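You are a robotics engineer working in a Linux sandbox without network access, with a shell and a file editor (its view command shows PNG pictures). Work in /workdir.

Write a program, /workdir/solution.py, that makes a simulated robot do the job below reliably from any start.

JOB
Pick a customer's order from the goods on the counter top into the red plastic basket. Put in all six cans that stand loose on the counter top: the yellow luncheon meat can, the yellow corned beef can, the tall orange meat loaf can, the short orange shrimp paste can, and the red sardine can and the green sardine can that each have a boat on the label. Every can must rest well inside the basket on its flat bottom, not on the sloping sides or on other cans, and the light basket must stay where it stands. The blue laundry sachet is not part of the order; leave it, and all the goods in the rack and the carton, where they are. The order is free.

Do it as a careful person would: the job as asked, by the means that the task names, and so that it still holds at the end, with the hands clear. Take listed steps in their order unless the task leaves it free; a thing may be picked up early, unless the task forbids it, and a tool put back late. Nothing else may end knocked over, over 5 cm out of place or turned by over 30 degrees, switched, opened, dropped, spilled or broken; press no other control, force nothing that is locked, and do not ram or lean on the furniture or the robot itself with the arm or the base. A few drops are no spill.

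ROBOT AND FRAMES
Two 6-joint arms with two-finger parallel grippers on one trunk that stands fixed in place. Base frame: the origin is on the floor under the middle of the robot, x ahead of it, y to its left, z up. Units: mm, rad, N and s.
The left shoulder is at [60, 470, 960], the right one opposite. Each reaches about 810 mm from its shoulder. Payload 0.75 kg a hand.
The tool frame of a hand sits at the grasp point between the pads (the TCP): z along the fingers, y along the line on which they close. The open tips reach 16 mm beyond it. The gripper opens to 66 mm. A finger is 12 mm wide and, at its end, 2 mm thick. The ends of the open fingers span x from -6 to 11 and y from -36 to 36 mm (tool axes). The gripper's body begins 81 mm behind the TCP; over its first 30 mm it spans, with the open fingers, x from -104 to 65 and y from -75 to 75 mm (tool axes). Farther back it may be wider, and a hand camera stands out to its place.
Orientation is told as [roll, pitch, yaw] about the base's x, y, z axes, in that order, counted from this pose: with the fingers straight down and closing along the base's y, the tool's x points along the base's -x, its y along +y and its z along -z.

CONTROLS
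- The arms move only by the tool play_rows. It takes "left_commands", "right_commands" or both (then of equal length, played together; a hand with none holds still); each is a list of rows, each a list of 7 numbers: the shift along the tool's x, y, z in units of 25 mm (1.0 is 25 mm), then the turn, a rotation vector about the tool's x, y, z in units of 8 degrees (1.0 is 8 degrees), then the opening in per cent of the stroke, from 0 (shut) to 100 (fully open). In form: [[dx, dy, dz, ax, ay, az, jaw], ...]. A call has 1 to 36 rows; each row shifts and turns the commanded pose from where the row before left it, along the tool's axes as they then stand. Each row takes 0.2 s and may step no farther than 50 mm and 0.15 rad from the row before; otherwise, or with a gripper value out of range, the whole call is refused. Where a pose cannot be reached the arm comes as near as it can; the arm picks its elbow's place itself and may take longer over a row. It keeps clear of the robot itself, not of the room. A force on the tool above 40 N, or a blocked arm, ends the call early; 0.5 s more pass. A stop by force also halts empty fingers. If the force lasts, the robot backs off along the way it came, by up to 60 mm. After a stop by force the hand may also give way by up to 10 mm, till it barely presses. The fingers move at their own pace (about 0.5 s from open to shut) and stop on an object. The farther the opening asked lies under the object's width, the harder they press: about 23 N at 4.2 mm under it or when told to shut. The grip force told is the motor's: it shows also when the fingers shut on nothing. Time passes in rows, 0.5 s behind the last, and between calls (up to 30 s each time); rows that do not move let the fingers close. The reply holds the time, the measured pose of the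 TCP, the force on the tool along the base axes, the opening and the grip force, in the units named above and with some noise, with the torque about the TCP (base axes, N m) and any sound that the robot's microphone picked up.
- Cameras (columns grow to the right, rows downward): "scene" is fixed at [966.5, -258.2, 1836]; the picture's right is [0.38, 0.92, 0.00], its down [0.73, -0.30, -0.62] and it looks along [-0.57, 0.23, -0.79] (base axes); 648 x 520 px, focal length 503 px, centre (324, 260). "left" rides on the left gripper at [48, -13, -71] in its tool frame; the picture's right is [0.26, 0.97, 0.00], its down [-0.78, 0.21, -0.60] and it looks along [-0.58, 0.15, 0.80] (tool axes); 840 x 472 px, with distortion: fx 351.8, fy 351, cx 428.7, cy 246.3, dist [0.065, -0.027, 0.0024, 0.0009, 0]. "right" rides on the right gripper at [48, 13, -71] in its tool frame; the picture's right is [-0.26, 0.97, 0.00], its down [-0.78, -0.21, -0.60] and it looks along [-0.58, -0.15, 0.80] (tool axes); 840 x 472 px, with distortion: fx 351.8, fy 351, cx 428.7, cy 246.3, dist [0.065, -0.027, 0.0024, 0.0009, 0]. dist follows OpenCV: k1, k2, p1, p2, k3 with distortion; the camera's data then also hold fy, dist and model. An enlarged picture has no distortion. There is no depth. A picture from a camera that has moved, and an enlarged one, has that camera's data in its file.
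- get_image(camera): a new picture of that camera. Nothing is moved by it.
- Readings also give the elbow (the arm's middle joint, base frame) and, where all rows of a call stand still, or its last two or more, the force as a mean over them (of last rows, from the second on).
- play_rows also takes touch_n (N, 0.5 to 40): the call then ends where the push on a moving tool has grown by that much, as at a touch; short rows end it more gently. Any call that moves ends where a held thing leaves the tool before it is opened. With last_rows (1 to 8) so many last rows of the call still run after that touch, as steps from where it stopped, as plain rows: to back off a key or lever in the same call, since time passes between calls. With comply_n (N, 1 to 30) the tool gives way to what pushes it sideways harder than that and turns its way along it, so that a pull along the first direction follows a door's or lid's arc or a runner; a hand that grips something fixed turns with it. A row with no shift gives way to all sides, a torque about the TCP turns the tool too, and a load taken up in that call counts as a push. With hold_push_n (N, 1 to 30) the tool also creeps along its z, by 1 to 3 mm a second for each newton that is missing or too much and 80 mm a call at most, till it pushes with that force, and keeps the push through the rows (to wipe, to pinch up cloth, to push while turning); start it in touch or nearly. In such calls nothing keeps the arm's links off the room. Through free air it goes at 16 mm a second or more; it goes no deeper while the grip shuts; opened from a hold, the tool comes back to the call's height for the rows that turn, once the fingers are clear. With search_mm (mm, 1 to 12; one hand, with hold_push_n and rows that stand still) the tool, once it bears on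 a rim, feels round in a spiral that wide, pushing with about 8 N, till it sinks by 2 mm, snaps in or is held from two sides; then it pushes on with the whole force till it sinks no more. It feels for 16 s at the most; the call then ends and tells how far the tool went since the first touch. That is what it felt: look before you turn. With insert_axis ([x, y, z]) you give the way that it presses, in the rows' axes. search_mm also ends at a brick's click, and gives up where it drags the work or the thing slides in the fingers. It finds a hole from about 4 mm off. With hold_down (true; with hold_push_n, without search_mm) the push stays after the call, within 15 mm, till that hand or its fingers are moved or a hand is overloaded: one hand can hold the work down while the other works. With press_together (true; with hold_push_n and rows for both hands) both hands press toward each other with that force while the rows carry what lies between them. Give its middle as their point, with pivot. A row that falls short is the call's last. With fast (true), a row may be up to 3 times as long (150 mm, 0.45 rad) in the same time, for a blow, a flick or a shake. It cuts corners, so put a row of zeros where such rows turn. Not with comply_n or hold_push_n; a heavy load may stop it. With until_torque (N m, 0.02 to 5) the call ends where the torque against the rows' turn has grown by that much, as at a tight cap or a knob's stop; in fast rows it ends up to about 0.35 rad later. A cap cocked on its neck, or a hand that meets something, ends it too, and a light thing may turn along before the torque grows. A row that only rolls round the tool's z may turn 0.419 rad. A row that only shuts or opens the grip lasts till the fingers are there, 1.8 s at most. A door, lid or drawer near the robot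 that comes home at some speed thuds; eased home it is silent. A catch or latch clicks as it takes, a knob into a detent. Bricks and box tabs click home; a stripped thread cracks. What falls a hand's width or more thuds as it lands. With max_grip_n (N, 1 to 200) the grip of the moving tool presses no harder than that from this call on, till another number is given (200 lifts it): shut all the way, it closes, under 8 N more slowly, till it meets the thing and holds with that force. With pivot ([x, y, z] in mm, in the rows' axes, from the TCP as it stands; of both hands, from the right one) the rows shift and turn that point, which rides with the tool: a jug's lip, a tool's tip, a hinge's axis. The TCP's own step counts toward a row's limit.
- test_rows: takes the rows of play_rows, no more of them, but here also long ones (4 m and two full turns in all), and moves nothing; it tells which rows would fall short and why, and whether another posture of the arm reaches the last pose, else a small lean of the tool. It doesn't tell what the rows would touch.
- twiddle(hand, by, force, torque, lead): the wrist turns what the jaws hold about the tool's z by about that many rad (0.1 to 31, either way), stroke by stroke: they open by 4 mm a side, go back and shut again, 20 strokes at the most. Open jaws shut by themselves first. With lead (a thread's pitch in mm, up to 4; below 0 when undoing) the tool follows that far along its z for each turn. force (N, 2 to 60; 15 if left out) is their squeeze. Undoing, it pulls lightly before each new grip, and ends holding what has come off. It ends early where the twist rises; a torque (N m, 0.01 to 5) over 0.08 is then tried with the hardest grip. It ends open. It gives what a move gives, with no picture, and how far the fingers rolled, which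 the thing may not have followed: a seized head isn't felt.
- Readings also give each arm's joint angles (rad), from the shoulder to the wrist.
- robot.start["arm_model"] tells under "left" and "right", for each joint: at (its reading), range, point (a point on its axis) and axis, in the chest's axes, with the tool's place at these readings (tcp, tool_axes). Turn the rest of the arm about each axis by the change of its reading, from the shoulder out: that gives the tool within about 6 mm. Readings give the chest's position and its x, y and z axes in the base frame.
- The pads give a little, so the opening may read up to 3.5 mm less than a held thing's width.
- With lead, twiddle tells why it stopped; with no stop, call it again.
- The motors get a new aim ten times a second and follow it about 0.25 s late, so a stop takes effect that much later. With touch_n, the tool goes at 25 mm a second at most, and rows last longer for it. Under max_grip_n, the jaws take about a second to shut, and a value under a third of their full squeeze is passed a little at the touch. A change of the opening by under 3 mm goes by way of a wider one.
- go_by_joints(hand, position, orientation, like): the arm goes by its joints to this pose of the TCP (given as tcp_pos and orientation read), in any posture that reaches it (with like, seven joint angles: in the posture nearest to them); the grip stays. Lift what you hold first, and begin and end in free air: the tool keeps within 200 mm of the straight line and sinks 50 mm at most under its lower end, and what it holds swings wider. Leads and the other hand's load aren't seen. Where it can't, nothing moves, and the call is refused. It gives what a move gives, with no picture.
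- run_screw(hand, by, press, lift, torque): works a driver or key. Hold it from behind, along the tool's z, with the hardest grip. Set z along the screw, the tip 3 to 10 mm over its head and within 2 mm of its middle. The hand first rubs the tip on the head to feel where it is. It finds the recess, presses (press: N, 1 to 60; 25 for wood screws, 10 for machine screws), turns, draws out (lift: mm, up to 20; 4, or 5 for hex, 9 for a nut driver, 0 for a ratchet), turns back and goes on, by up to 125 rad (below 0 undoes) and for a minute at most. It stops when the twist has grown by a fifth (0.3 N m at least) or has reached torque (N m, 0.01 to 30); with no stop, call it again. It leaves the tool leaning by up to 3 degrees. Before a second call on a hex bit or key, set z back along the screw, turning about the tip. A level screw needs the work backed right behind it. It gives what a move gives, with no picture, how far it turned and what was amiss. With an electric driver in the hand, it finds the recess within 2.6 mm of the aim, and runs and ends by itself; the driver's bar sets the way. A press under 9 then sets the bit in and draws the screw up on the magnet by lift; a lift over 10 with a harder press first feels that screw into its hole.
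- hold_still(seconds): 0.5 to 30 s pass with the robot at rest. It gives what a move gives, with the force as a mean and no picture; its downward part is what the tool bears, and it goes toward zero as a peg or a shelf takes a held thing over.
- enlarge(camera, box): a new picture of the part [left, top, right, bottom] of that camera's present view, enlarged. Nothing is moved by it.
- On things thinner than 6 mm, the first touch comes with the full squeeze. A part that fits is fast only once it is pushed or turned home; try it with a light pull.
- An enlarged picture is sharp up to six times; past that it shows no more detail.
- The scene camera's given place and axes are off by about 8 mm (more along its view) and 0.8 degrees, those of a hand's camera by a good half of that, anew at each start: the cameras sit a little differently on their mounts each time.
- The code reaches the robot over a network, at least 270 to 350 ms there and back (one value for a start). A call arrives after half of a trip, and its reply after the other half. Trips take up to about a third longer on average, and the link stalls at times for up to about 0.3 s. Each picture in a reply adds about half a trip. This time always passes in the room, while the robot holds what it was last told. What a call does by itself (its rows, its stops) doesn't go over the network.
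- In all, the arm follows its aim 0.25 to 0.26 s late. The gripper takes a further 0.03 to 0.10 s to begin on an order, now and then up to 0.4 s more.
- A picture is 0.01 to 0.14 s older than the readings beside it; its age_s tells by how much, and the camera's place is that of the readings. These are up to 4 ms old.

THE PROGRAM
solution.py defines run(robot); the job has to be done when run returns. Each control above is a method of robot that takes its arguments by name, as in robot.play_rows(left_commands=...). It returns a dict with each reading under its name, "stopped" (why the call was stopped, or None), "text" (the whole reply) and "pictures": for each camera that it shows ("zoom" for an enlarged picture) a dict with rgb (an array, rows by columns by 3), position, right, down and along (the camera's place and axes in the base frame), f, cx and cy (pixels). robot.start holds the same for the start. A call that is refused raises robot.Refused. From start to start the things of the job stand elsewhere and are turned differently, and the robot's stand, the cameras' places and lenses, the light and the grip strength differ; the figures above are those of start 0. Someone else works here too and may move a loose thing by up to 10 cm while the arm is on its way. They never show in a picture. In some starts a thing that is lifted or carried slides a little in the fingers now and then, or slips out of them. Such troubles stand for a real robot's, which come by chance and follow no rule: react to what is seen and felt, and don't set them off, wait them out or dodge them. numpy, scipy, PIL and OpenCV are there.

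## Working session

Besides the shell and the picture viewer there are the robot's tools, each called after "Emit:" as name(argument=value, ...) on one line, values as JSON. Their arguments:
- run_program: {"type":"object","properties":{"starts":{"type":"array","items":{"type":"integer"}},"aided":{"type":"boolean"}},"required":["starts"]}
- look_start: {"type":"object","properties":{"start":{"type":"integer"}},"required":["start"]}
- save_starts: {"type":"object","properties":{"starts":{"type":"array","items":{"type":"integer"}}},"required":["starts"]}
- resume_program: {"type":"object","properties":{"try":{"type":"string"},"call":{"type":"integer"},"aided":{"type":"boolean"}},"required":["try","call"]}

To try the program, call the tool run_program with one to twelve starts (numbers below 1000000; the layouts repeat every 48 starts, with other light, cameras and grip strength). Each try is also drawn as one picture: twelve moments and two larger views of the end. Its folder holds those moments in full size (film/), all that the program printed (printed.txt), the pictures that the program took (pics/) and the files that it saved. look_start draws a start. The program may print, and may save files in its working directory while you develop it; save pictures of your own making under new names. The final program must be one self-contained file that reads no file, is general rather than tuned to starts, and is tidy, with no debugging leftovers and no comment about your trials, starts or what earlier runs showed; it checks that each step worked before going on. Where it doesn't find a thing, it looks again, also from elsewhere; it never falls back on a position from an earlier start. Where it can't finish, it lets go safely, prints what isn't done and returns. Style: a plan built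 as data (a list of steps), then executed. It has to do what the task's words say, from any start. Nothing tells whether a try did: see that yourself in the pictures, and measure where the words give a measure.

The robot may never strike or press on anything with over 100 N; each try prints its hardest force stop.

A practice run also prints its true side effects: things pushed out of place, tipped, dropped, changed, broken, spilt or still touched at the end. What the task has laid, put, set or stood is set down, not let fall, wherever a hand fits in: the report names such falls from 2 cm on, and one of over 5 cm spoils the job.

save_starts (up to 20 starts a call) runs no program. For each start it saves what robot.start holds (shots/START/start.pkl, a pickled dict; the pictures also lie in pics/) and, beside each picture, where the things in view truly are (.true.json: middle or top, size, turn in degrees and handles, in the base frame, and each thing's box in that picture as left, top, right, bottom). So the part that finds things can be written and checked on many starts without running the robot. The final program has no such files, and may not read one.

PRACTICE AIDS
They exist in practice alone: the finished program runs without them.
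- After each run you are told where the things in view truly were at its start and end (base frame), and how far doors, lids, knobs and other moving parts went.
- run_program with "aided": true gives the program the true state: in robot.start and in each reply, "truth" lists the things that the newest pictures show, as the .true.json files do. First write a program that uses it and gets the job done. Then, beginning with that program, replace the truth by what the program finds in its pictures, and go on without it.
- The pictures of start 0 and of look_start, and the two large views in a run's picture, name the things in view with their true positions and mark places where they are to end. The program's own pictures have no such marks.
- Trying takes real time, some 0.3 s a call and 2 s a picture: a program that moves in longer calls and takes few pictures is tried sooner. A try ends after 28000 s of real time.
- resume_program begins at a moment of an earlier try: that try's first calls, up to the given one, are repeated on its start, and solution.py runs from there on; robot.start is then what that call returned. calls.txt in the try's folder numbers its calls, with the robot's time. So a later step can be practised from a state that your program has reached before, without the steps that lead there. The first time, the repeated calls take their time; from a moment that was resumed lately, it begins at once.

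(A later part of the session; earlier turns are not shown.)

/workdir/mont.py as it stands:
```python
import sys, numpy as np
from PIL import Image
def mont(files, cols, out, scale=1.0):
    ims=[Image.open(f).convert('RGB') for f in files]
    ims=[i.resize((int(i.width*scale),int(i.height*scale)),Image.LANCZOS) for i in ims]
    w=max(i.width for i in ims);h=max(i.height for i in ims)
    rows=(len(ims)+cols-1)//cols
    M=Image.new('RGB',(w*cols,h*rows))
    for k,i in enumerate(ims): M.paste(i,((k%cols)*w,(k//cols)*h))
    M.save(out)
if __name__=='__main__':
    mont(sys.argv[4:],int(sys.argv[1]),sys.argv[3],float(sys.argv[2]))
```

View /workdir/v/a.png

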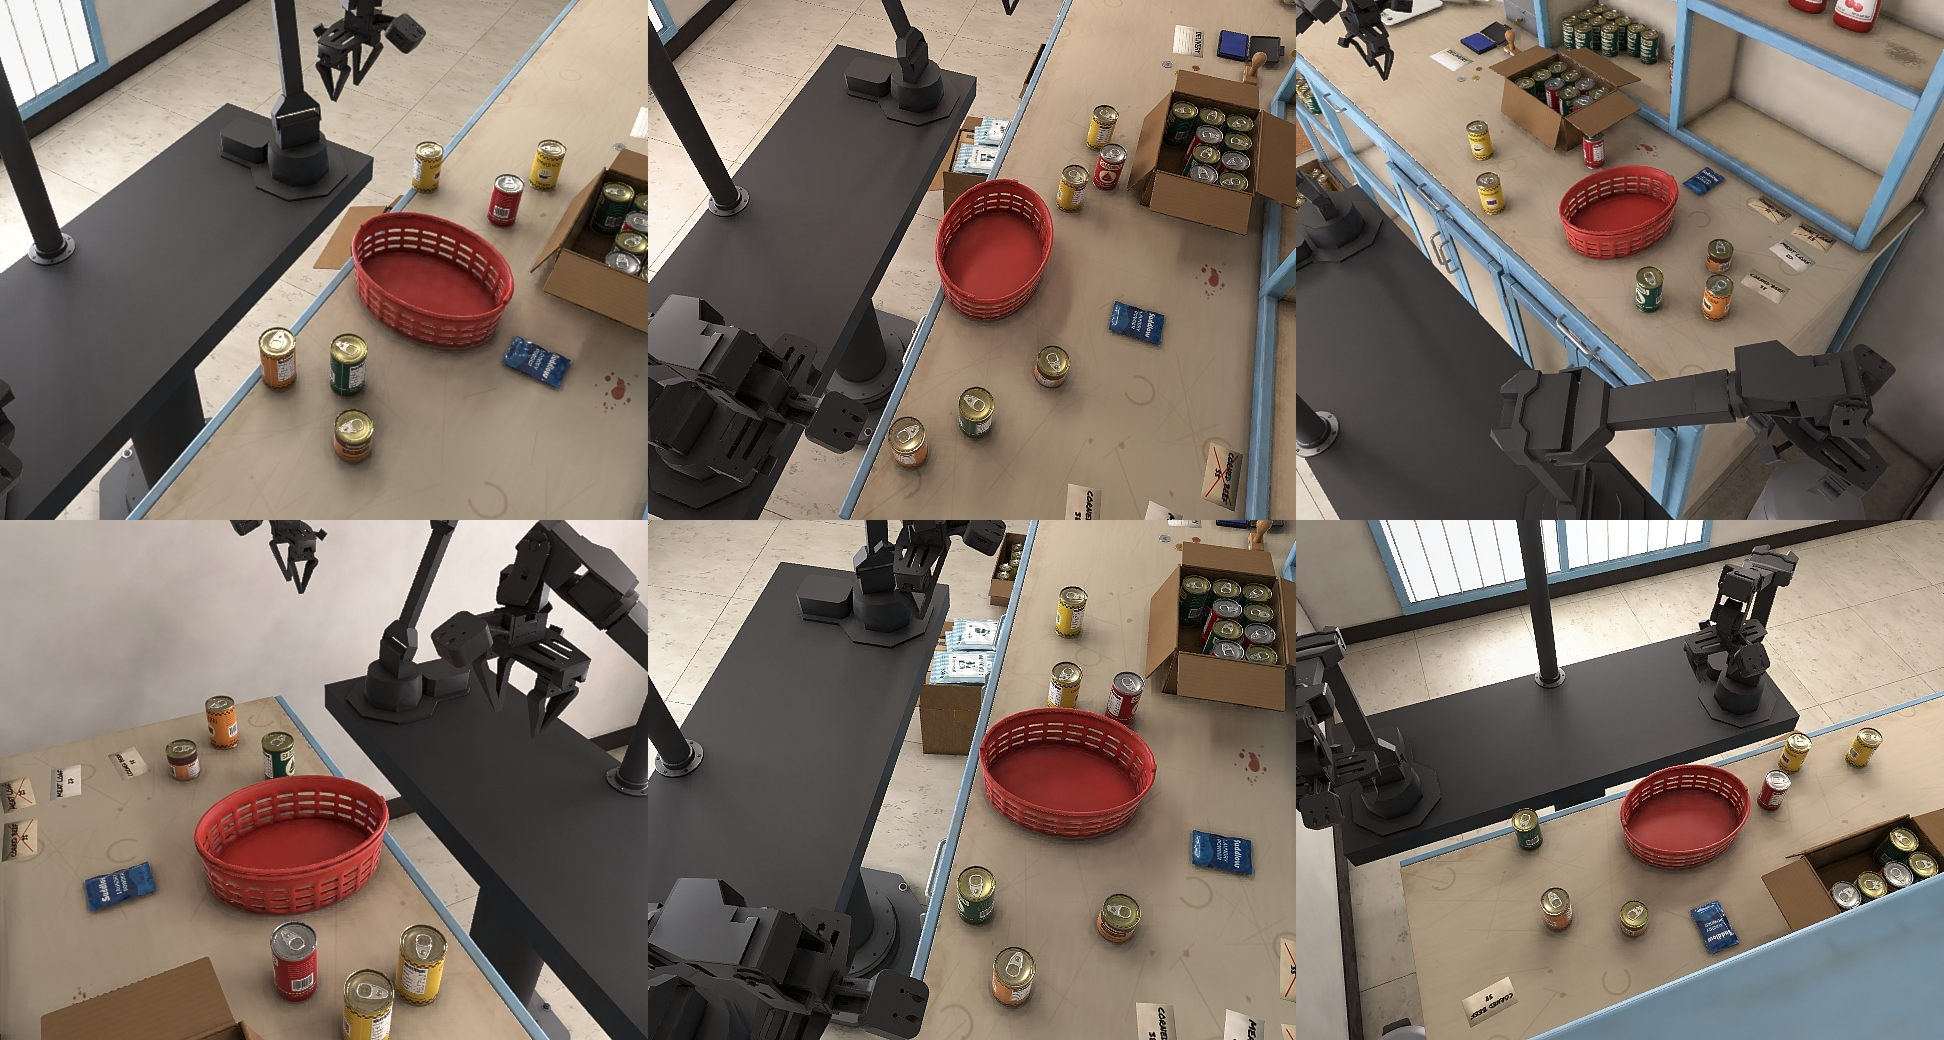

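View /workdir/v/b.png

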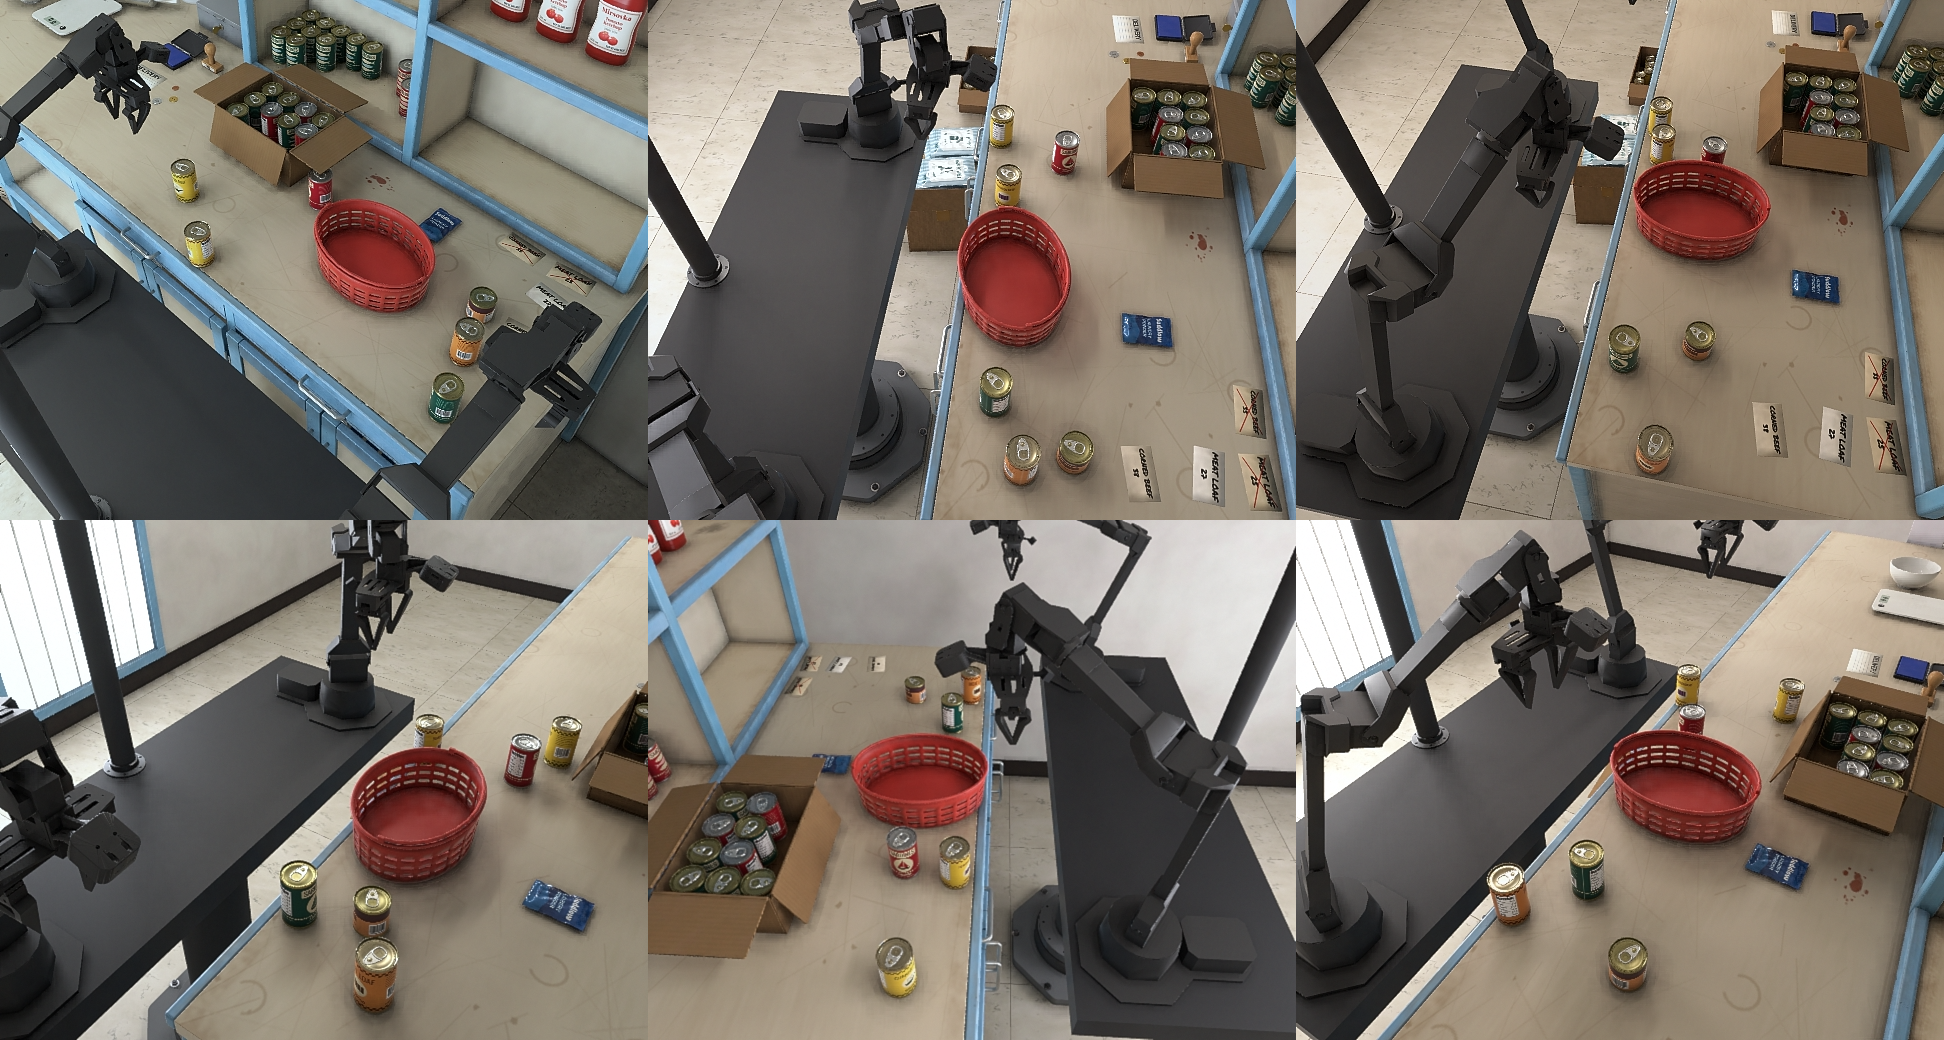

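```bash
cd /workdir; cat > solution.py <<'E'
import numpy as np, os, sys, time, pickle
from scipy.spatial.transform import Rotation as Rot
R0=np.diag([-1.,1,-1])
def show(r,tag):
    print('---',tag, 'pics',list(r.get('pictures',{}).keys()), 'stopped',r['stopped'])
    print(r['text'])
def run(robot):
    print(os.getcwd(), os.listdir('.'), os.path.exists('/workdir/mont.py'), [a for a in dir(robot) if not a.startswith('_')])
    print(robot.start.keys())
    r=robot.play_rows(right_commands=[[0,0,0,0,0,0,100]]*2); show(r,'still'); print(r.keys())
    r=robot.play_rows(right_commands=[[0,0,0,0,0,0,100]]*2); show(r,'still')
    r=robot.play_rows(right_commands=[[-1,0,0,0,0,0,100]]*4); show(r,'fwd 100')
    r=robot.play_rows(right_commands=[[0,0,0,0,0,0,100]]*2); show(r,'still')
    r=robot.play_rows(right_commands=[[-0.1,0,0,0,0,0,100]]); show(r,'fwd 2.5')
    r=robot.play_rows(right_commands=[[0.1,0,0,0,0,0,100]]); show(r,'back 2.5')
    r=robot.test_rows(right_commands=[[-1,0,0,0,0,0,100]]*10); print(r.keys()); print(r['text'])
    r=robot.hold_still(seconds=1); show(r,'hold')
    r=robot.get_image(camera='scene'); show(r,'img')
    r=robot.enlarge(camera='scene',box=[330,10,510,190]); show(r,'enl'); print({k:(v if k!='rgb' else v.shape) for k,v in r['pictures']['zoom'].items()})
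    r=robot.enlarge(camera='scene',box=[295,230,455,370]); print({k:(v if k!='rgb' else v.shape) for k,v in r['pictures']['zoom'].items()})
    r=robot.enlarge(camera='left',box=[0,0,840,472]); print({k:(v if k!='rgb' else v.shape) for k,v in r['pictures']['zoom'].items()})
    r=robot.go_by_joints(hand='left',position=[400,250,1150],orientation=[0,-0.6,1.0]); show(r,'joints')
    r=robot.enlarge(camera='scene',box=[300,40,540,260])
    print(r.get('truth'))
E
```

```text
(no output)
```

Emit:
run_program(starts=[0], aided=true)

```text
start 0: the program ran to its end; ended at 14 s after 14 calls; force stops 0; side effects: none; picture: runs/003_start0/film.png
truly, at the start (base frame, mm): shrimp paste can middle [581.0, -216.0, 947.0], turned -178.0 degrees; plastic basket middle [489.0, 59.0, 963.0], turned -99.0 degrees; luncheon meat can middle [480.0, 264.0, 964.0], turned -73.0 degrees; boat-label sardine can middle [411.0, -214.0, 964.0], turned 5.0 degrees; boat-label sardine can middle [631.0, 334.0, 964.0], turned 29.0 degrees; corned beef can middle [444.0, 421.0, 964.0], turned 23.0 degrees; meat loaf can middle [417.0, -308.0, 964.0], turned -47.0 degrees; red basket handle middle [425.0, 69.0, 1010.0], turned to -0.0 degrees (shut 0.0, open 180.0)
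truly, at the end (base frame, mm): shrimp paste can middle [581.0, -216.0, 947.0], turned -178.0 degrees; plastic basket middle [489.0, 59.0, 963.0], turned -99.0 degrees; luncheon meat can middle [480.0, 264.0, 964.0], turned -73.0 degrees; boat-label sardine can middle [411.0, -214.0, 964.0], turned 5.0 degrees; boat-label sardine can middle [631.0, 334.0, 964.0], turned 29.0 degrees; corned beef can middle [444.0, 421.0, 964.0], turned 23.0 degrees; meat loaf can middle [417.0, -308.0, 964.0], turned -47.0 degrees; red basket handle middle [425.0, 69.0, 1010.0], turned to -0.0 degrees (shut 0.0, open 180.0); sardine carton front flap middle [693.0, 400.0, 983.0], turned to 248.0 degrees (shut 0.0, open 252.0); card drawer middle [548.0, 432.0, 848.0], slid to 0.0 (shut 0.0, open 280.0); price card middle [730.0, -350.0, 920.0], turned -82.0 degrees; sardine carton right flap middle [805.0, 229.0, 1017.0], turned to 186.0 degrees (shut 0.0, open 194.0)
truly, parts that move: red basket handle turns from 0 (shut) to 180 (open) degrees: -0 at the start, -0 to -0 on the way, -0 at the end; sardine carton front flap turns from 0 (shut) to 252 (open) degrees: 248 at the start, 248 to 248 on the way, 248 at the end; card drawer slides from 0 (shut) to 280 (open) mm: 0 at the start, 0 to 0 on the way, 0 at the end; sardine carton right flap turns from 0 (shut) to 194 (open) degrees: 186 at the start, 186 to 186 on the way, 186 at the end
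51, 0.0, 1.054, -0.611, 1.95, 1.635]
left_elbow: [151.2, 370.4, 1237.2]
right_tcp_pos: [401.2, -469.9, 1157.2]
right_orientation: [0.001, 0.011, 0.003]
right_contact_force: [3.3, -0.1, 4.8]
right_moment: [-0.03, 0.03, 0.03]
right_grip_width: 65.7
right_finger_force: 0.1
right_joint angles: [-0.002, 0.0, 0.0, 1.241, 0.002, 1.911, -0.005]
right_elbow: [120.8, -468.6, 1259.4]
chest position: [0.1, -0.1, 960.0]
chest axes: [[1.0, 0.0, 0.0], [0.0, 1.0, 0.0], [0.0, 0.0, 1.0]]
[{'name': 'shrimp paste can', 'centre': [581.0, -216.0, 947.0], 'size': [54.0, 54.0, 54.0], 'yaw': -178.0, 'tilt': 0, 'foot_top_z': [920.0, 974.0]}, {'name': 'plastic basket', 'centre': [489.0, 59.0, 963.0], 'size': [274.0, 204.0, 86.0], 'yaw': -99.0, 'tilt': 0, 'foot_top_z': [920.0, 1006.0]}, {'name': 'luncheon meat can', 'centre': [480.0, 264.0, 964.0], 'size': [54.0, 54.0, 88.0], 'yaw': -73.0, 'tilt': 0, 'foot_top_z': [920.0, 1007.0]}, {'name': 'boat-label sardine can', 'centre': [411.0, -214.0, 964.0], 'size': [54.0, 54.0, 88.0], 'yaw': 5.0, 'tilt': 0, 'foot_top_z': [920.0, 1007.0]}, {'name': 'boat-label sardine can', 'centre': [631.0, 334.0, 964.0], 'size': [54.0, 54.0, 88.0], 'yaw': 29.0, 'tilt': 0, 'foot_top_z': [920.0, 1007.0]}, {'name': 'corned beef can', 'centre': [444.0, 421.0, 964.0], 'size': [54.0, 54.0, 88.0], 'yaw': 23.0, 'tilt': 0, 'foot_top_z': [920.0, 1007.0]}, {'name': 'meat loaf can', 'centre': [417.0, -308.0, 964.0], 'size': [54.0, 54.0, 88.0], 'yaw': -47.0, 'tilt': 0, 'foot_top_z': [920.0, 1007.0]}, {'name': 'red basket handle', 'centre': [425.0, 69.0, 1010.0], 'handles': [[393.0, 74.0, 1010.0]], 'moves': 'turns', 'axis': [0.15, 0.99, 0.0], 'pivot': [489.0, 59.0, 1010.0], 'now': -0.0, 'shut_open': [0.0, 180.0]}, {'name': 'sardine carton front flap', 'centre': [693.0, 400.0, 983.0], 'handles':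 [[679.0, 400.0, 947.0]], 'moves': 'turns', 'axis': [0.0, -1.0, 0.0], 'pivot': [711.0, 400.0, 1026.0], 'now': 248.0, 'shut_open': [0.0, 252.0]}, {'name': 'card drawer', 'centre': [548.0, 432.0, 848.0], 'handles': [[373.0, 433.0, 866.0]], 'moves': 'slides', 'axis': [-1.0, 0.0, 0.0], 'now': 0.0, 'shut_open': [0.0, 280.0]}, {'name': 'price card', 'centre': [730.0, -350.0, 920.0], 'size': [90.0, 50.0, 0.0], 'yaw': -82.0, 'tilt': 0, 'foot_top_z': [920.0, 920.0]}, {'name': 'sardine carton right flap', 'centre': [805.0, 229.0, 1017.0], 'handles': [[805.0, 191.0, 1013.0]], 'moves': 'turns', 'axis': [1.0, 0.0, 0.0], 'pivot': [805.0, 276.0, 1022.0], 'now': 186.0, 'shut_open': [0.0, 194.0]}]
```

```bash
cd /workdir; ls runs/003_start0 runs/003_start0/pics; cat runs/003_start0/calls.txt | cut -c1-200; grep -v -E "chest|left_|elbow|moment" runs/003_start0/printed.txt | cut -c1-900 | head -130
```

```text
runs/003_start0:
calls.txt
film
film.png
pics
printed.txt
solution.py

runs/003_start0/pics:
000_left.json
000_left.png
000_right.json
000_right.png
000_scene.json
000_scene.png
010_scene.json
010_scene.png
011_zoom.json
011_zoom.png
012_zoom.json
012_zoom.png
013_zoom.json
013_zoom.png
015_zoom.json
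015_zoom.png
1 1.2 s play_rows
2 2.4 s play_rows
3 4.1 s play_rows
4 5.3 s play_rows
5 6.3 s play_rows
6 7.3 s play_rows
7 7.7 s test_rows
8 9.5 s hold_still
9 9.8 s get_image
10 10.3 s enlarge
11 10.8 s enlarge
12 11.2 s enlarge
13 13.1 s go_by_joints
14 13.6 s enlarge
/workdir/runs/003_start0 ['.link', 'solution.py', 'printed.txt', 'pics'] True ['Refused', 'start']
--- still pics [] stopped None
time: 1.2
right_tcp_pos: [300.6, -469.6, 1157.9]
right_orientation: [0.001, 0.009, 0.003]
right_contact_force: [1.5, 1.2, 1.9]
right_mean force: [0.82, 1.33, 1.19]
right_grip_width: 65.7
right_finger_force: 0.1
right_joint angles: [0.0, -0.335, 0.0, 1.585, 0.002, 1.901, -0.003]
right joints allow a turn about the tool's z of: [2.967, -2.967]
--- still pics [] stopped None
time: 2.4
right_tcp_pos: [300.6, -469.7, 1157.8]
right_orientation: [0.001, 0.009, 0.003]
right_contact_force: [0.3, 1.1, 0.7]
right_mean force: [0.71, 1.08, 0.75]
right_grip_width: 65.7
right_finger_force: 0.1
right_joint angles: [0.0, -0.335, 0.0, 1.585, 0.002, 1.901, -0.003]
right joints allow a turn about the tool's z of: [2.967, -2.967]
--- fwd 100 pics [] stopped None
time: 4.1
right_tcp_pos: [398.2, -470.4, 1156.5]
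right_orientation: [0.001, 0.009, 0.002]
right_contact_force: [-13.6, -0.1, -13.8]
right_grip_width: 65.7
right_finger_force: 0.1
right_joint angles: [-0.002, -0.012, 0.0, 1.26, 0.002, 1.906, -0.005]
right joints allow a turn about the tool's z of: [2.967, -2.967]
--- still pics [] stopped None
time: 5.3
right_tcp_pos: [399.3, -470.3, 1157.0]
right_orientation: [0.001, 0.009, 0.002]
right_contact_force: [-14.2, 0.0, -13.5]
right_mean force: [-14.82, 0.72, -14.21]
right_grip_width: 65.7
right_finger_force: 0.1
right_joint angles: [-0.002, -0.009, 0.0, 1.253, 0.002, 1.906, -0.005]
right joints allow a turn about the tool's z of: [2.967, -2.967]
--- fwd 2.5 pics [] stopped None
time: 6.3
right_tcp_pos: [401.1, -470.2, 1157.4]
right_orientation: [0.001, 0.009, 0.002]
right_contact_force: [-14.8, -0.8, -14.8]
right_grip_width: 65.7
right_finger_force: 0.1
right_joint angles: [-0.002, 0.0, 0.0, 1.241, 0.002, 1.911, -0.005]
right joints allow a turn about the tool's z of: [2.967, -2.967]
--- back 2.5 pics [] stopped None
time: 7.3
right_tcp_pos: [401.2, -470.2, 1157.5]
right_orientation: [0.001, 0.009, 0.002]
right_contact_force: [-3.3, -1.2, -2.1]
right_grip_width: 65.7
right_finger_force: 0.1
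right_joint angles: [-0.002, 0.0, 0.0, 1.241, 0.002, 1.911, -0.005]
right joints allow a turn about the tool's z of: [2.967, -2.967]
dict_keys(['stopped', 'text', 'right hand would fall short', 'truth', 'pictures'])
right hand would fall short: row 5, 6, 7, 8, 9, 10 (row 5: joint 5 at its end (1 is at the shoulder); short by 12.0 mm and 0.0 rad; no clear posture reaches the last pose from here)
--- hold pics [] stopped None
time: 9.5
right_tcp_pos: [401.3, -470.1, 1157.5]
right_orientation: [0.001, 0.009, 0.003]
right_contact_force: [-3.1, -1.1, -1.5]
right_mean force: [-3.05, -0.7, -1.71]
right_grip_width: 65.7
right_finger_force: 0.0
right_joint angles: [-0.002, 0.0, 0.0, 1.241, 0.002, 1.911, -0.005]
--- img pics ['scene'] stopped None
taken
--- enl pics ['zoom'] stopped None
2.89 times; it has an f, cx and cy of its own
{'position': array([ 966.5, -258.2, 1836. ]), 'right': array([0.3805, 0.9248, 0.    ]), 'down': array([ 0.7275, -0.2994, -0.6174]), 'along': array([-0.5709,  0.2349, -0.7867]), 'f': 1453.5, 'cx': 46.7, 'cy': 722.2, 'age_s': 0.026, 'rgb': (520, 648, 3)}
{'position': array([ 966.5, -258.2, 1836. ]), 'right': array([0.3805, 0.9248, 0.    ]), 'down': array([ 0.7275, -0.2994, -0.6174]), 'along': array([-0.5709,  0.2349, -0.7867]), 'f': 1868.8, 'cx': 134.6, 'cy': 111.4, 'age_s': 0.027, 'rgb': (520, 648, 3)}
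{'position': array([ 251.3,  177.7, 1264.4]), 'right': array([-0.2538,  0.9672,  0.0071]), 'down': array([0.7795, 0.2001, 0.5936]), 'along': array([ 0.5727,  0.1562, -0.8048]), 'f': 359.8, 'cx': 431.0, 'cy': 248.9, 'age_s': 0.026, 'rgb': (475, 840, 3)}
--- joints pics [] stopped None
time: 13.1
right_tcp_pos: [401.2, -469.9, 1157.2]
right_orientation: [0.001, 0.011, 0.003]
right_contact_force: [3.3, -0.1, 4.8]
right_grip_width: 65.7
right_finger_force: 0.1
right_joint angles: [-0.002, 0.0, 0.0, 1.241, 0.002, 1.911, -0.005]
[{'name': 'shrimp paste can', 'centre': [581.0, -216.0, 947.0], 'size': [54.0, 54.0, 54.0], 'yaw': -178.0, 'tilt': 0, 'foot_top_z': [920.0, 974.0]}, {'name': 'plastic basket', 'centre': [489.0, 59.0, 963.0], 'size': [274.0, 204.0, 86.0], 'yaw': -99.0, 'tilt': 0, 'foot_top_z': [920.0, 1006.0]}, {'name': 'luncheon meat can', 'centre': [480.0, 264.0, 964.0], 'size': [54.0, 54.0, 88.0], 'yaw': -73.0, 'tilt': 0, 'foot_top_z': [920.0, 1007.0]}, {'name': 'boat-label sardine can', 'centre': [411.0, -214.0, 964.0], 'size': [54.0, 54.0, 88.0], 'yaw': 5.0, 'tilt': 0, 'foot_top_z': [920.0, 1007.0]}, {'name': 'boat-label sardine can', 'centre': [631.0, 334.0, 964.0], 'size': [54.0, 54.0, 88.0], 'yaw': 29.0, 'tilt': 0, 'foot_top_z': [920.0, 1007.0]}, {'name': 'corned beef can', 'centre': [444.0, 421.0, 964.0], 'size': [54.0, 54.0, 88.0], 'yaw': 23.0, 'tilt': 0, 'foot_top_z': [920.0, 1007.0]}, {'name':
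```

```bash
cd /workdir; python3 mont.py 3 1.0 v/a.png runs/003_start0/pics/{011,012,015}_zoom.png; grep -A22 -e "--- joints" runs/003_start0/printed.txt | grep left_ | cut -c1-200
```

```text
left_tcp_pos: [398.5, 247.7, 1148.3]
left_orientation: [0.014, -0.59, 0.983]
left_contact_force: [-0.2, -2.2, 6.5]
left_moment: [0.12, 0.34, 0.12]
left_grip_width: 66.2
left_finger_force: 0.1
left_joint angles: [0.848, 0.251, 0.0, 1.054, -0.611, 1.95, 1.635]
left_elbow: [151.2, 370.4, 1237.2]
```

View /workdir/v/a.png

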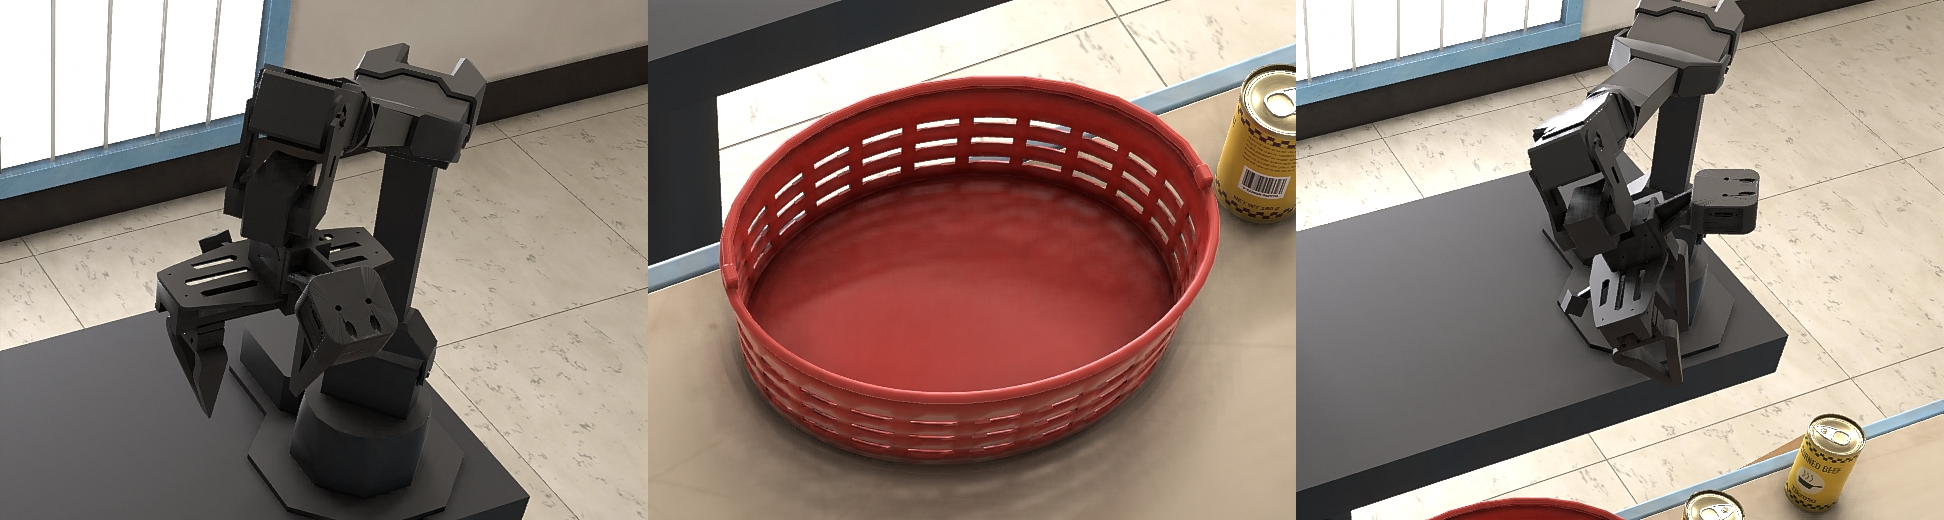

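```bash
cd /workdir; cat > lib.py <<'E'
import numpy as np, json, cv2, pickle, glob
from PIL import Image
from scipy.spatial.transform import Rotation as Rot
R0=np.diag([-1.,1,-1])
def load(path):
    p=json.load(open(path.replace('.png','.json')))
    for k in ('position','right','down','along','dist'):
        if k in p: p[k]=np.array(p[k],float)
    p['rgb']=np.array(Image.open(path).convert('RGB'))
    return p
def camR(p):
    M=np.array([p['right'],p['down'],p['along']]); u,s,v=np.linalg.svd(M); return u@v
def project(p,X,R=None,t=None):
    R=camR(p) if R is None else R; t=p['position'] if t is None else t
    c=(np.asarray(X,float)-t)@R.T
    x=c[...,0]/c[...,2]; y=c[...,1]/c[...,2]
    if 'dist' in p:
        k1,k2,p1,p2,k3=p['dist']; r2=x*x+y*y; g=1+k1*r2+k2*r2*r2+k3*r2**3
        x,y=x*g+2*p1*x*y+p2*(r2+2*x*x), y*g+p1*(r2+2*y*y)+2*p2*x*y
    return np.stack([p['f']*x+p['cx'],p.get('fy',p['f'])*y+p['cy']],-1)
def ell(c,a,b,yaw,z,n=90):
    t=np.linspace(0,2*np.pi,n,endpoint=False); x=a*np.cos(t); y=b*np.sin(t)
    return np.stack([c[0]+x*np.cos(yaw)-y*np.sin(yaw),c[1]+x*np.sin(yaw)+y*np.cos(yaw),np.full(n,z)],-1)
def draw(img,uv,col,s=1,closed=True):
    cv2.polylines(img,[np.round(((uv+0.5)*s-0.5)*16).astype(np.int32)],closed,col,1,cv2.LINE_AA,4)
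def truth(s,cam='scene'): return json.load(open(f'/workdir/shots/{s}/pics/000_{cam}.true.json'))['things']
E
cat > solution.py <<'E'
import numpy as np, os, sys, time, pickle
sys.path.insert(0,'/workdir')
from lib import *
def zoom(robot,X,half):
    p=robot.start['pictures']['scene']; u,v=project(p,X)
    return robot.enlarge(camera='scene',box=[int(u-half*1.246),int(v-half),int(u+half*1.246),int(v+half)])
def run(robot):
    p=robot.start['pictures']['scene']
    b=[t for t in robot.start['truth'] if t['name']=='plastic basket'][0]
    zoom(robot,b['centre'],70)
    for t in robot.start['truth']:
        if t['name'].endswith('can'): zoom(robot,t['centre'],44)
    # gripper seen from its side and from its front
    for pos,ori in (([450,250,1200],[0,-0.9,1.18]),([450,250,1200],[0,-0.9,-0.39]),([450,250,1200],[0,-0.6,0.2])):
        try:
            r=robot.go_by_joints(hand='left',position=pos,orientation=ori)
        except robot.Refused as e:
            print(e); continue
        print(r['left_tcp_pos'],r['left_orientation'])
        R=Rot.from_euler('xyz',r['left_orientation']).as_matrix()@R0
        zoom(robot,np.array(r['left_tcp_pos'])-R[:,2]*80,95)
        robot.get_image(camera='left')
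    for ori,pos in (([0,0.3,-0.9],[330,200,1100]),):
        r=robot.go_by_joints(hand='left',position=pos,orientation=ori)
        robot.get_image(camera='left')
        r=robot.play_rows(left_commands=[[0,0,0,0,0,0,0]]*4)
        robot.get_image(camera='left')
E
```

```text
(no output)
```

Emit:
run_program(starts=[5], aided=true)

```text
start 5: the program crashed; ended at 8 s after 10 calls; force stops 0; side effects: none; picture: runs/004_start5/film.png
truly, at the start (base frame, mm): shrimp paste can middle [612.0, -204.0, 947.0], turned -17.0 degrees; plastic basket middle [504.0, 20.0, 963.0], turned -177.0 degrees; luncheon meat can middle [482.0, 204.0, 964.0], turned 82.0 degrees; boat-label sardine can middle [408.0, -220.0, 964.0], turned -67.0 degrees; boat-label sardine can middle [588.0, 202.0, 964.0], turned 76.0 degrees; corned beef can middle [469.0, 410.0, 964.0], turned 165.0 degrees; meat loaf can middle [479.0, -324.0, 964.0], turned 160.0 degrees; red basket handle middle [501.0, 84.0, 1010.0], turned to -0.0 degrees (shut 0.0, open 180.0)
truly, at the end (base frame, mm): shrimp paste can middle [612.0, -204.0, 947.0], turned -17.0 degrees; plastic basket middle [504.0, 20.0, 963.0], turned -177.0 degrees; luncheon meat can middle [482.0, 204.0, 964.0], turned 82.0 degrees; boat-label sardine can middle [408.0, -220.0, 964.0], turned -67.0 degrees; boat-label sardine can middle [588.0, 202.0, 964.0], turned 76.0 degrees; corned beef can middle [469.0, 410.0, 964.0], turned 165.0 degrees; meat loaf can middle [479.0, -324.0, 964.0], turned 160.0 degrees; red basket handle middle [501.0, 84.0, 1010.0], turned to -0.0 degrees (shut 0.0, open 180.0); sardine carton front flap middle [643.0, 400.0, 983.0], turned to 248.0 degrees (shut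 0.0, open 252.0); sardine carton right flap middle [755.0, 229.0, 1017.0], turned to 186.0 degrees (shut 0.0, open 194.0); fish-label sardine can middle [755.0, 313.0, 968.0], turned 92.0 degrees; card drawer middle [498.0, 432.0, 848.0], slid to 0.0 (shut 0.0, open 280.0); fish-label sardine can middle [755.0, 371.0, 968.0], turned 2.0 degrees; fish-label sardine can middle [698.0, 487.0, 968.0], turned -92.0 degrees; sardine carton middle [755.0, 400.0, 970.0], turned -90.0 degrees; fish-label sardine can middle [755.0, 429.0, 968.0], turned 19.0 degrees
truly, parts that move: red basket handle turns from 0 (shut) to 180 (open) degrees: -0 at the start, -0 to -0 on the way, -0 at the end; sardine carton front flap turns from 0 (shut) to 252 (open) degrees: 248 at the start, 248 to 248 on the way, 248 at the end; sardine carton right flap turns from 0 (shut) to 194 (open) degrees: 186 at the start, 186 to 186 on the way, 186 at the end; card drawer slides from 0 (shut) to 280 (open) mm: 0 at the start, 0 to 0 on the way, 0 at the end
it found no way there; nothing moved
[454.5, 245.0, 1185.5] [0.0, -0.868, -0.393]
Traceback (most recent call last):
  File "solution.py", line 21, in run
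    zoom(robot,np.array(r['left_tcp_pos'])-R[:,2]*80,95)
    ~~~~^^^^^^^^^^^^^^^^^^^^^^^^^^^^^^^^^^^^^^^^^^^^^^^^
  File "solution.py", line 6, in zoom
    return robot.enlarge(camera='scene',box=[int(u-half*1.246),int(v-half),int(u+half*1.246),int(v+half)])
           ~~~~~~~~~~~~~^^^^^^^^^^^^^^^^^^^^^^^^^^^^^^^^^^^^^^^^^^^^^^^^^^^^^^^^^^^^^^^^^^^^^^^^^^^^^^^^^^
Refused: -89 is not a number from 0 to 520
```

```bash
cd /workdir; cat > solution.py <<'E'
import numpy as np, os, sys, time, pickle
sys.path.insert(0,'/workdir')
from lib import *
def zoom(robot,X,half):
    p=robot.start['pictures']['scene']; u,v=project(p,X)
    u=np.clip(u,half*1.246+1,647-half*1.246); v=np.clip(v,half+1,519-half)
    return robot.enlarge(camera='scene',box=[int(u-half*1.246),int(v-half),int(u+half*1.246),int(v+half)])
def eul(R): return Rot.from_matrix(R@R0).as_euler('xyz').tolist()
def run(robot):
    p=robot.start['pictures']['scene']
    pos=np.array([480,300,1150.])
    d=p['position']-pos; d/=np.linalg.norm(d)
    z=np.array([1,0,-0.5]); z=z-d*(z@d); z/=np.linalg.norm(z)
    Ra=np.stack([np.cross(d,z),d,z],1)
    Rb=np.stack([-d,np.cross(z,-d),z],1)
    for R in (Ra,Rb):
        try:
            r=robot.go_by_joints(hand='left',position=pos.tolist(),orientation=eul(R))
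        except robot.Refused as e:
            print(e); continue
        print(r['left_tcp_pos'],r['left_orientation'])
        R=Rot.from_euler('xyz',r['left_orientation']).as_matrix()@R0
        zoom(robot,np.array(r['left_tcp_pos'])-R[:,2]*80,95)
    for ori,pos in (([0,0.3,-0.9],[420,250,1130]),):
        r=robot.go_by_joints(hand='left',position=pos,orientation=ori)
        robot.get_image(camera='left')
        r=robot.play_rows(left_commands=[[0,0,0,0,0,0,0]]*4)
        robot.get_image(camera='left')
E
```

```text
(no output)
```

Emit:
run_program(starts=[11])

```text
start 11: the program crashed; ended at 6 s after 5 calls; force stops 0; side effects: none; picture: runs/005_start11/film.png
truly, at the start (base frame, mm): shrimp paste can middle [540.0, -178.0, 947.0], turned 123.0 degrees; plastic basket middle [477.0, 187.0, 963.0], turned 5.0 degrees; luncheon meat can middle [391.0, 395.0, 964.0], turned -107.0 degrees; boat-label sardine can middle [432.0, -56.0, 964.0], turned -78.0 degrees; boat-label sardine can middle [485.0, 379.0, 964.0], turned -172.0 degrees; corned beef can middle [462.0, 594.0, 964.0], turned -121.0 degrees; meat loaf can middle [394.0, -183.0, 964.0], turned -132.0 degrees; red basket handle middle [482.0, 123.0, 1010.0], turned to -0.0 degrees (shut 0.0, open 180.0); sardine carton front flap middle [643.0, 400.0, 983.0], turned to 248.0 degrees (shut 0.0, open 252.0); card drawer middle [498.0, 432.0, 848.0], slid to 0.0 (shut 0.0, open 280.0)
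truly, at the end (base frame, mm): shrimp paste can middle [540.0, -178.0, 947.0], turned 123.0 degrees; plastic basket middle [477.0, 187.0, 963.0], turned 5.0 degrees; luncheon meat can middle [391.0, 395.0, 964.0], turned -107.0 degrees; boat-label sardine can middle [432.0, -56.0, 964.0], turned -78.0 degrees; boat-label sardine can middle [485.0, 379.0, 964.0], turned -172.0 degrees; corned beef can middle [462.0, 594.0, 964.0], turned -121.0 degrees; meat loaf can middle [394.0, -183.0, 964.0], turned -132.0 degrees; red basket handle middle [482.0, 123.0, 1010.0], turned to -0.0 degrees (shut 0.0, open 180.0); sardine carton front flap middle [643.0, 400.0, 983.0], turned to 248.0 degrees (shut 0.0, open 252.0); sardine carton right flap middle [755.0, 229.0, 1017.0], turned to 186.0 degrees (shut 0.0, open 194.0); card drawer middle [498.0, 432.0, 848.0], slid to 0.0 (shut 0.0, open 280.0); fish-label sardine can middle [755.0, 313.0, 968.0], turned 92.0 degrees; fish-label sardine can middle [755.0, 371.0, 968.0], turned 2.0 degrees; fish-label sardine can middle [698.0, 487.0, 968.0], turned -92.0 degrees; sardine carton middle [755.0, 400.0, 970.0], turned -90.0 degrees; fish-label sardine can middle [755.0, 429.0, 968.0], turned 19.0 degrees
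truly, parts that move: red basket handle turns from 0 (shut) to 180 (open) degrees: -0 at the start, -0 to -0 on the way, -0 at the end; sardine carton front flap turns from 0 (shut) to 252 (open) degrees: 248 at the start, 248 to 248 on the way, 248 at the end; card drawer slides from 0 (shut) to 280 (open) mm: 0 at the start, 0 to 0 on the way, 0 at the end; sardine carton right flap turns from 0 (shut) to 194 (open) degrees: 186 at the start, 186 to 186 on the way, 186 at the end
[480.1, 301.6, 1148.1] [1.265, -0.845, -0.957]
[480.6, 300.0, 1145.6] [-1.304, -0.689, 1.779]
Traceback (most recent call last):
  File "solution.py", line 25, in run
    r=robot.go_by_joints(hand='left',position=pos,orientation=ori)
Refused: it found no way there; nothing moved
```

```bash
cd /workdir; ls runs/005_start11/pics runs/004_start5/pics; cat > t1.py <<'E'
from lib import *
fs=sorted(glob.glob('runs/005_start11/pics/*zoom.png'))
poses=[([480.1,301.6,1148.1],[1.265,-0.845,-0.957]),([480.6,300.0,1145.6],[-1.304,-0.689,1.779])]
out=[]
for k,(f,(pos,ori)) in enumerate(zip(fs,poses)):
    p=load(f); R=Rot.from_euler('xyz',ori).as_matrix()@R0
    s=1.5;im=cv2.resize(p['rgb'],None,fx=s,fy=s,interpolation=cv2.INTER_CUBIC)
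    im=(255*(im/255.)**0.6).astype(np.uint8)
    for a in range(-100,101,25):
        L=np.array([[a,0,25],[a,0,-225]]) if k==0 else np.array([[0,a,25],[0,a,-225]])
        draw(im,project(p,L@R.T+pos),(255,0,0) if a==0 else (0,255,0),s,False)
    for z in range(-225,26,25):
        L=np.array([[-100,0,z],[100,0,z]]) if k==0 else np.array([[0,-100,z],[0,100,z]])
        draw(im,project(p,L@R.T+pos),(255,0,0) if z==0 else (0,255,0),s,False)
    out.append(im)
Image.fromarray(np.hstack(out)).save('v/a.png')
E
python3 t1.py
```

```text
runs/004_start5/pics:
000_left.json
000_left.png
000_right.json
000_right.png
000_scene.json
000_scene.png
001_zoom.json
001_zoom.png
002_zoom.json
002_zoom.png
003_zoom.json
003_zoom.png
004_zoom.json
004_zoom.png
005_zoom.json
005_zoom.png
006_zoom.json
006_zoom.png
007_zoom.json
007_zoom.png

runs/005_start11/pics:
000_left.json
000_left.png
000_right.json
000_right.png
000_scene.json
000_scene.png
002_zoom.json
002_zoom.png
005_zoom.json
005_zoom.png
```

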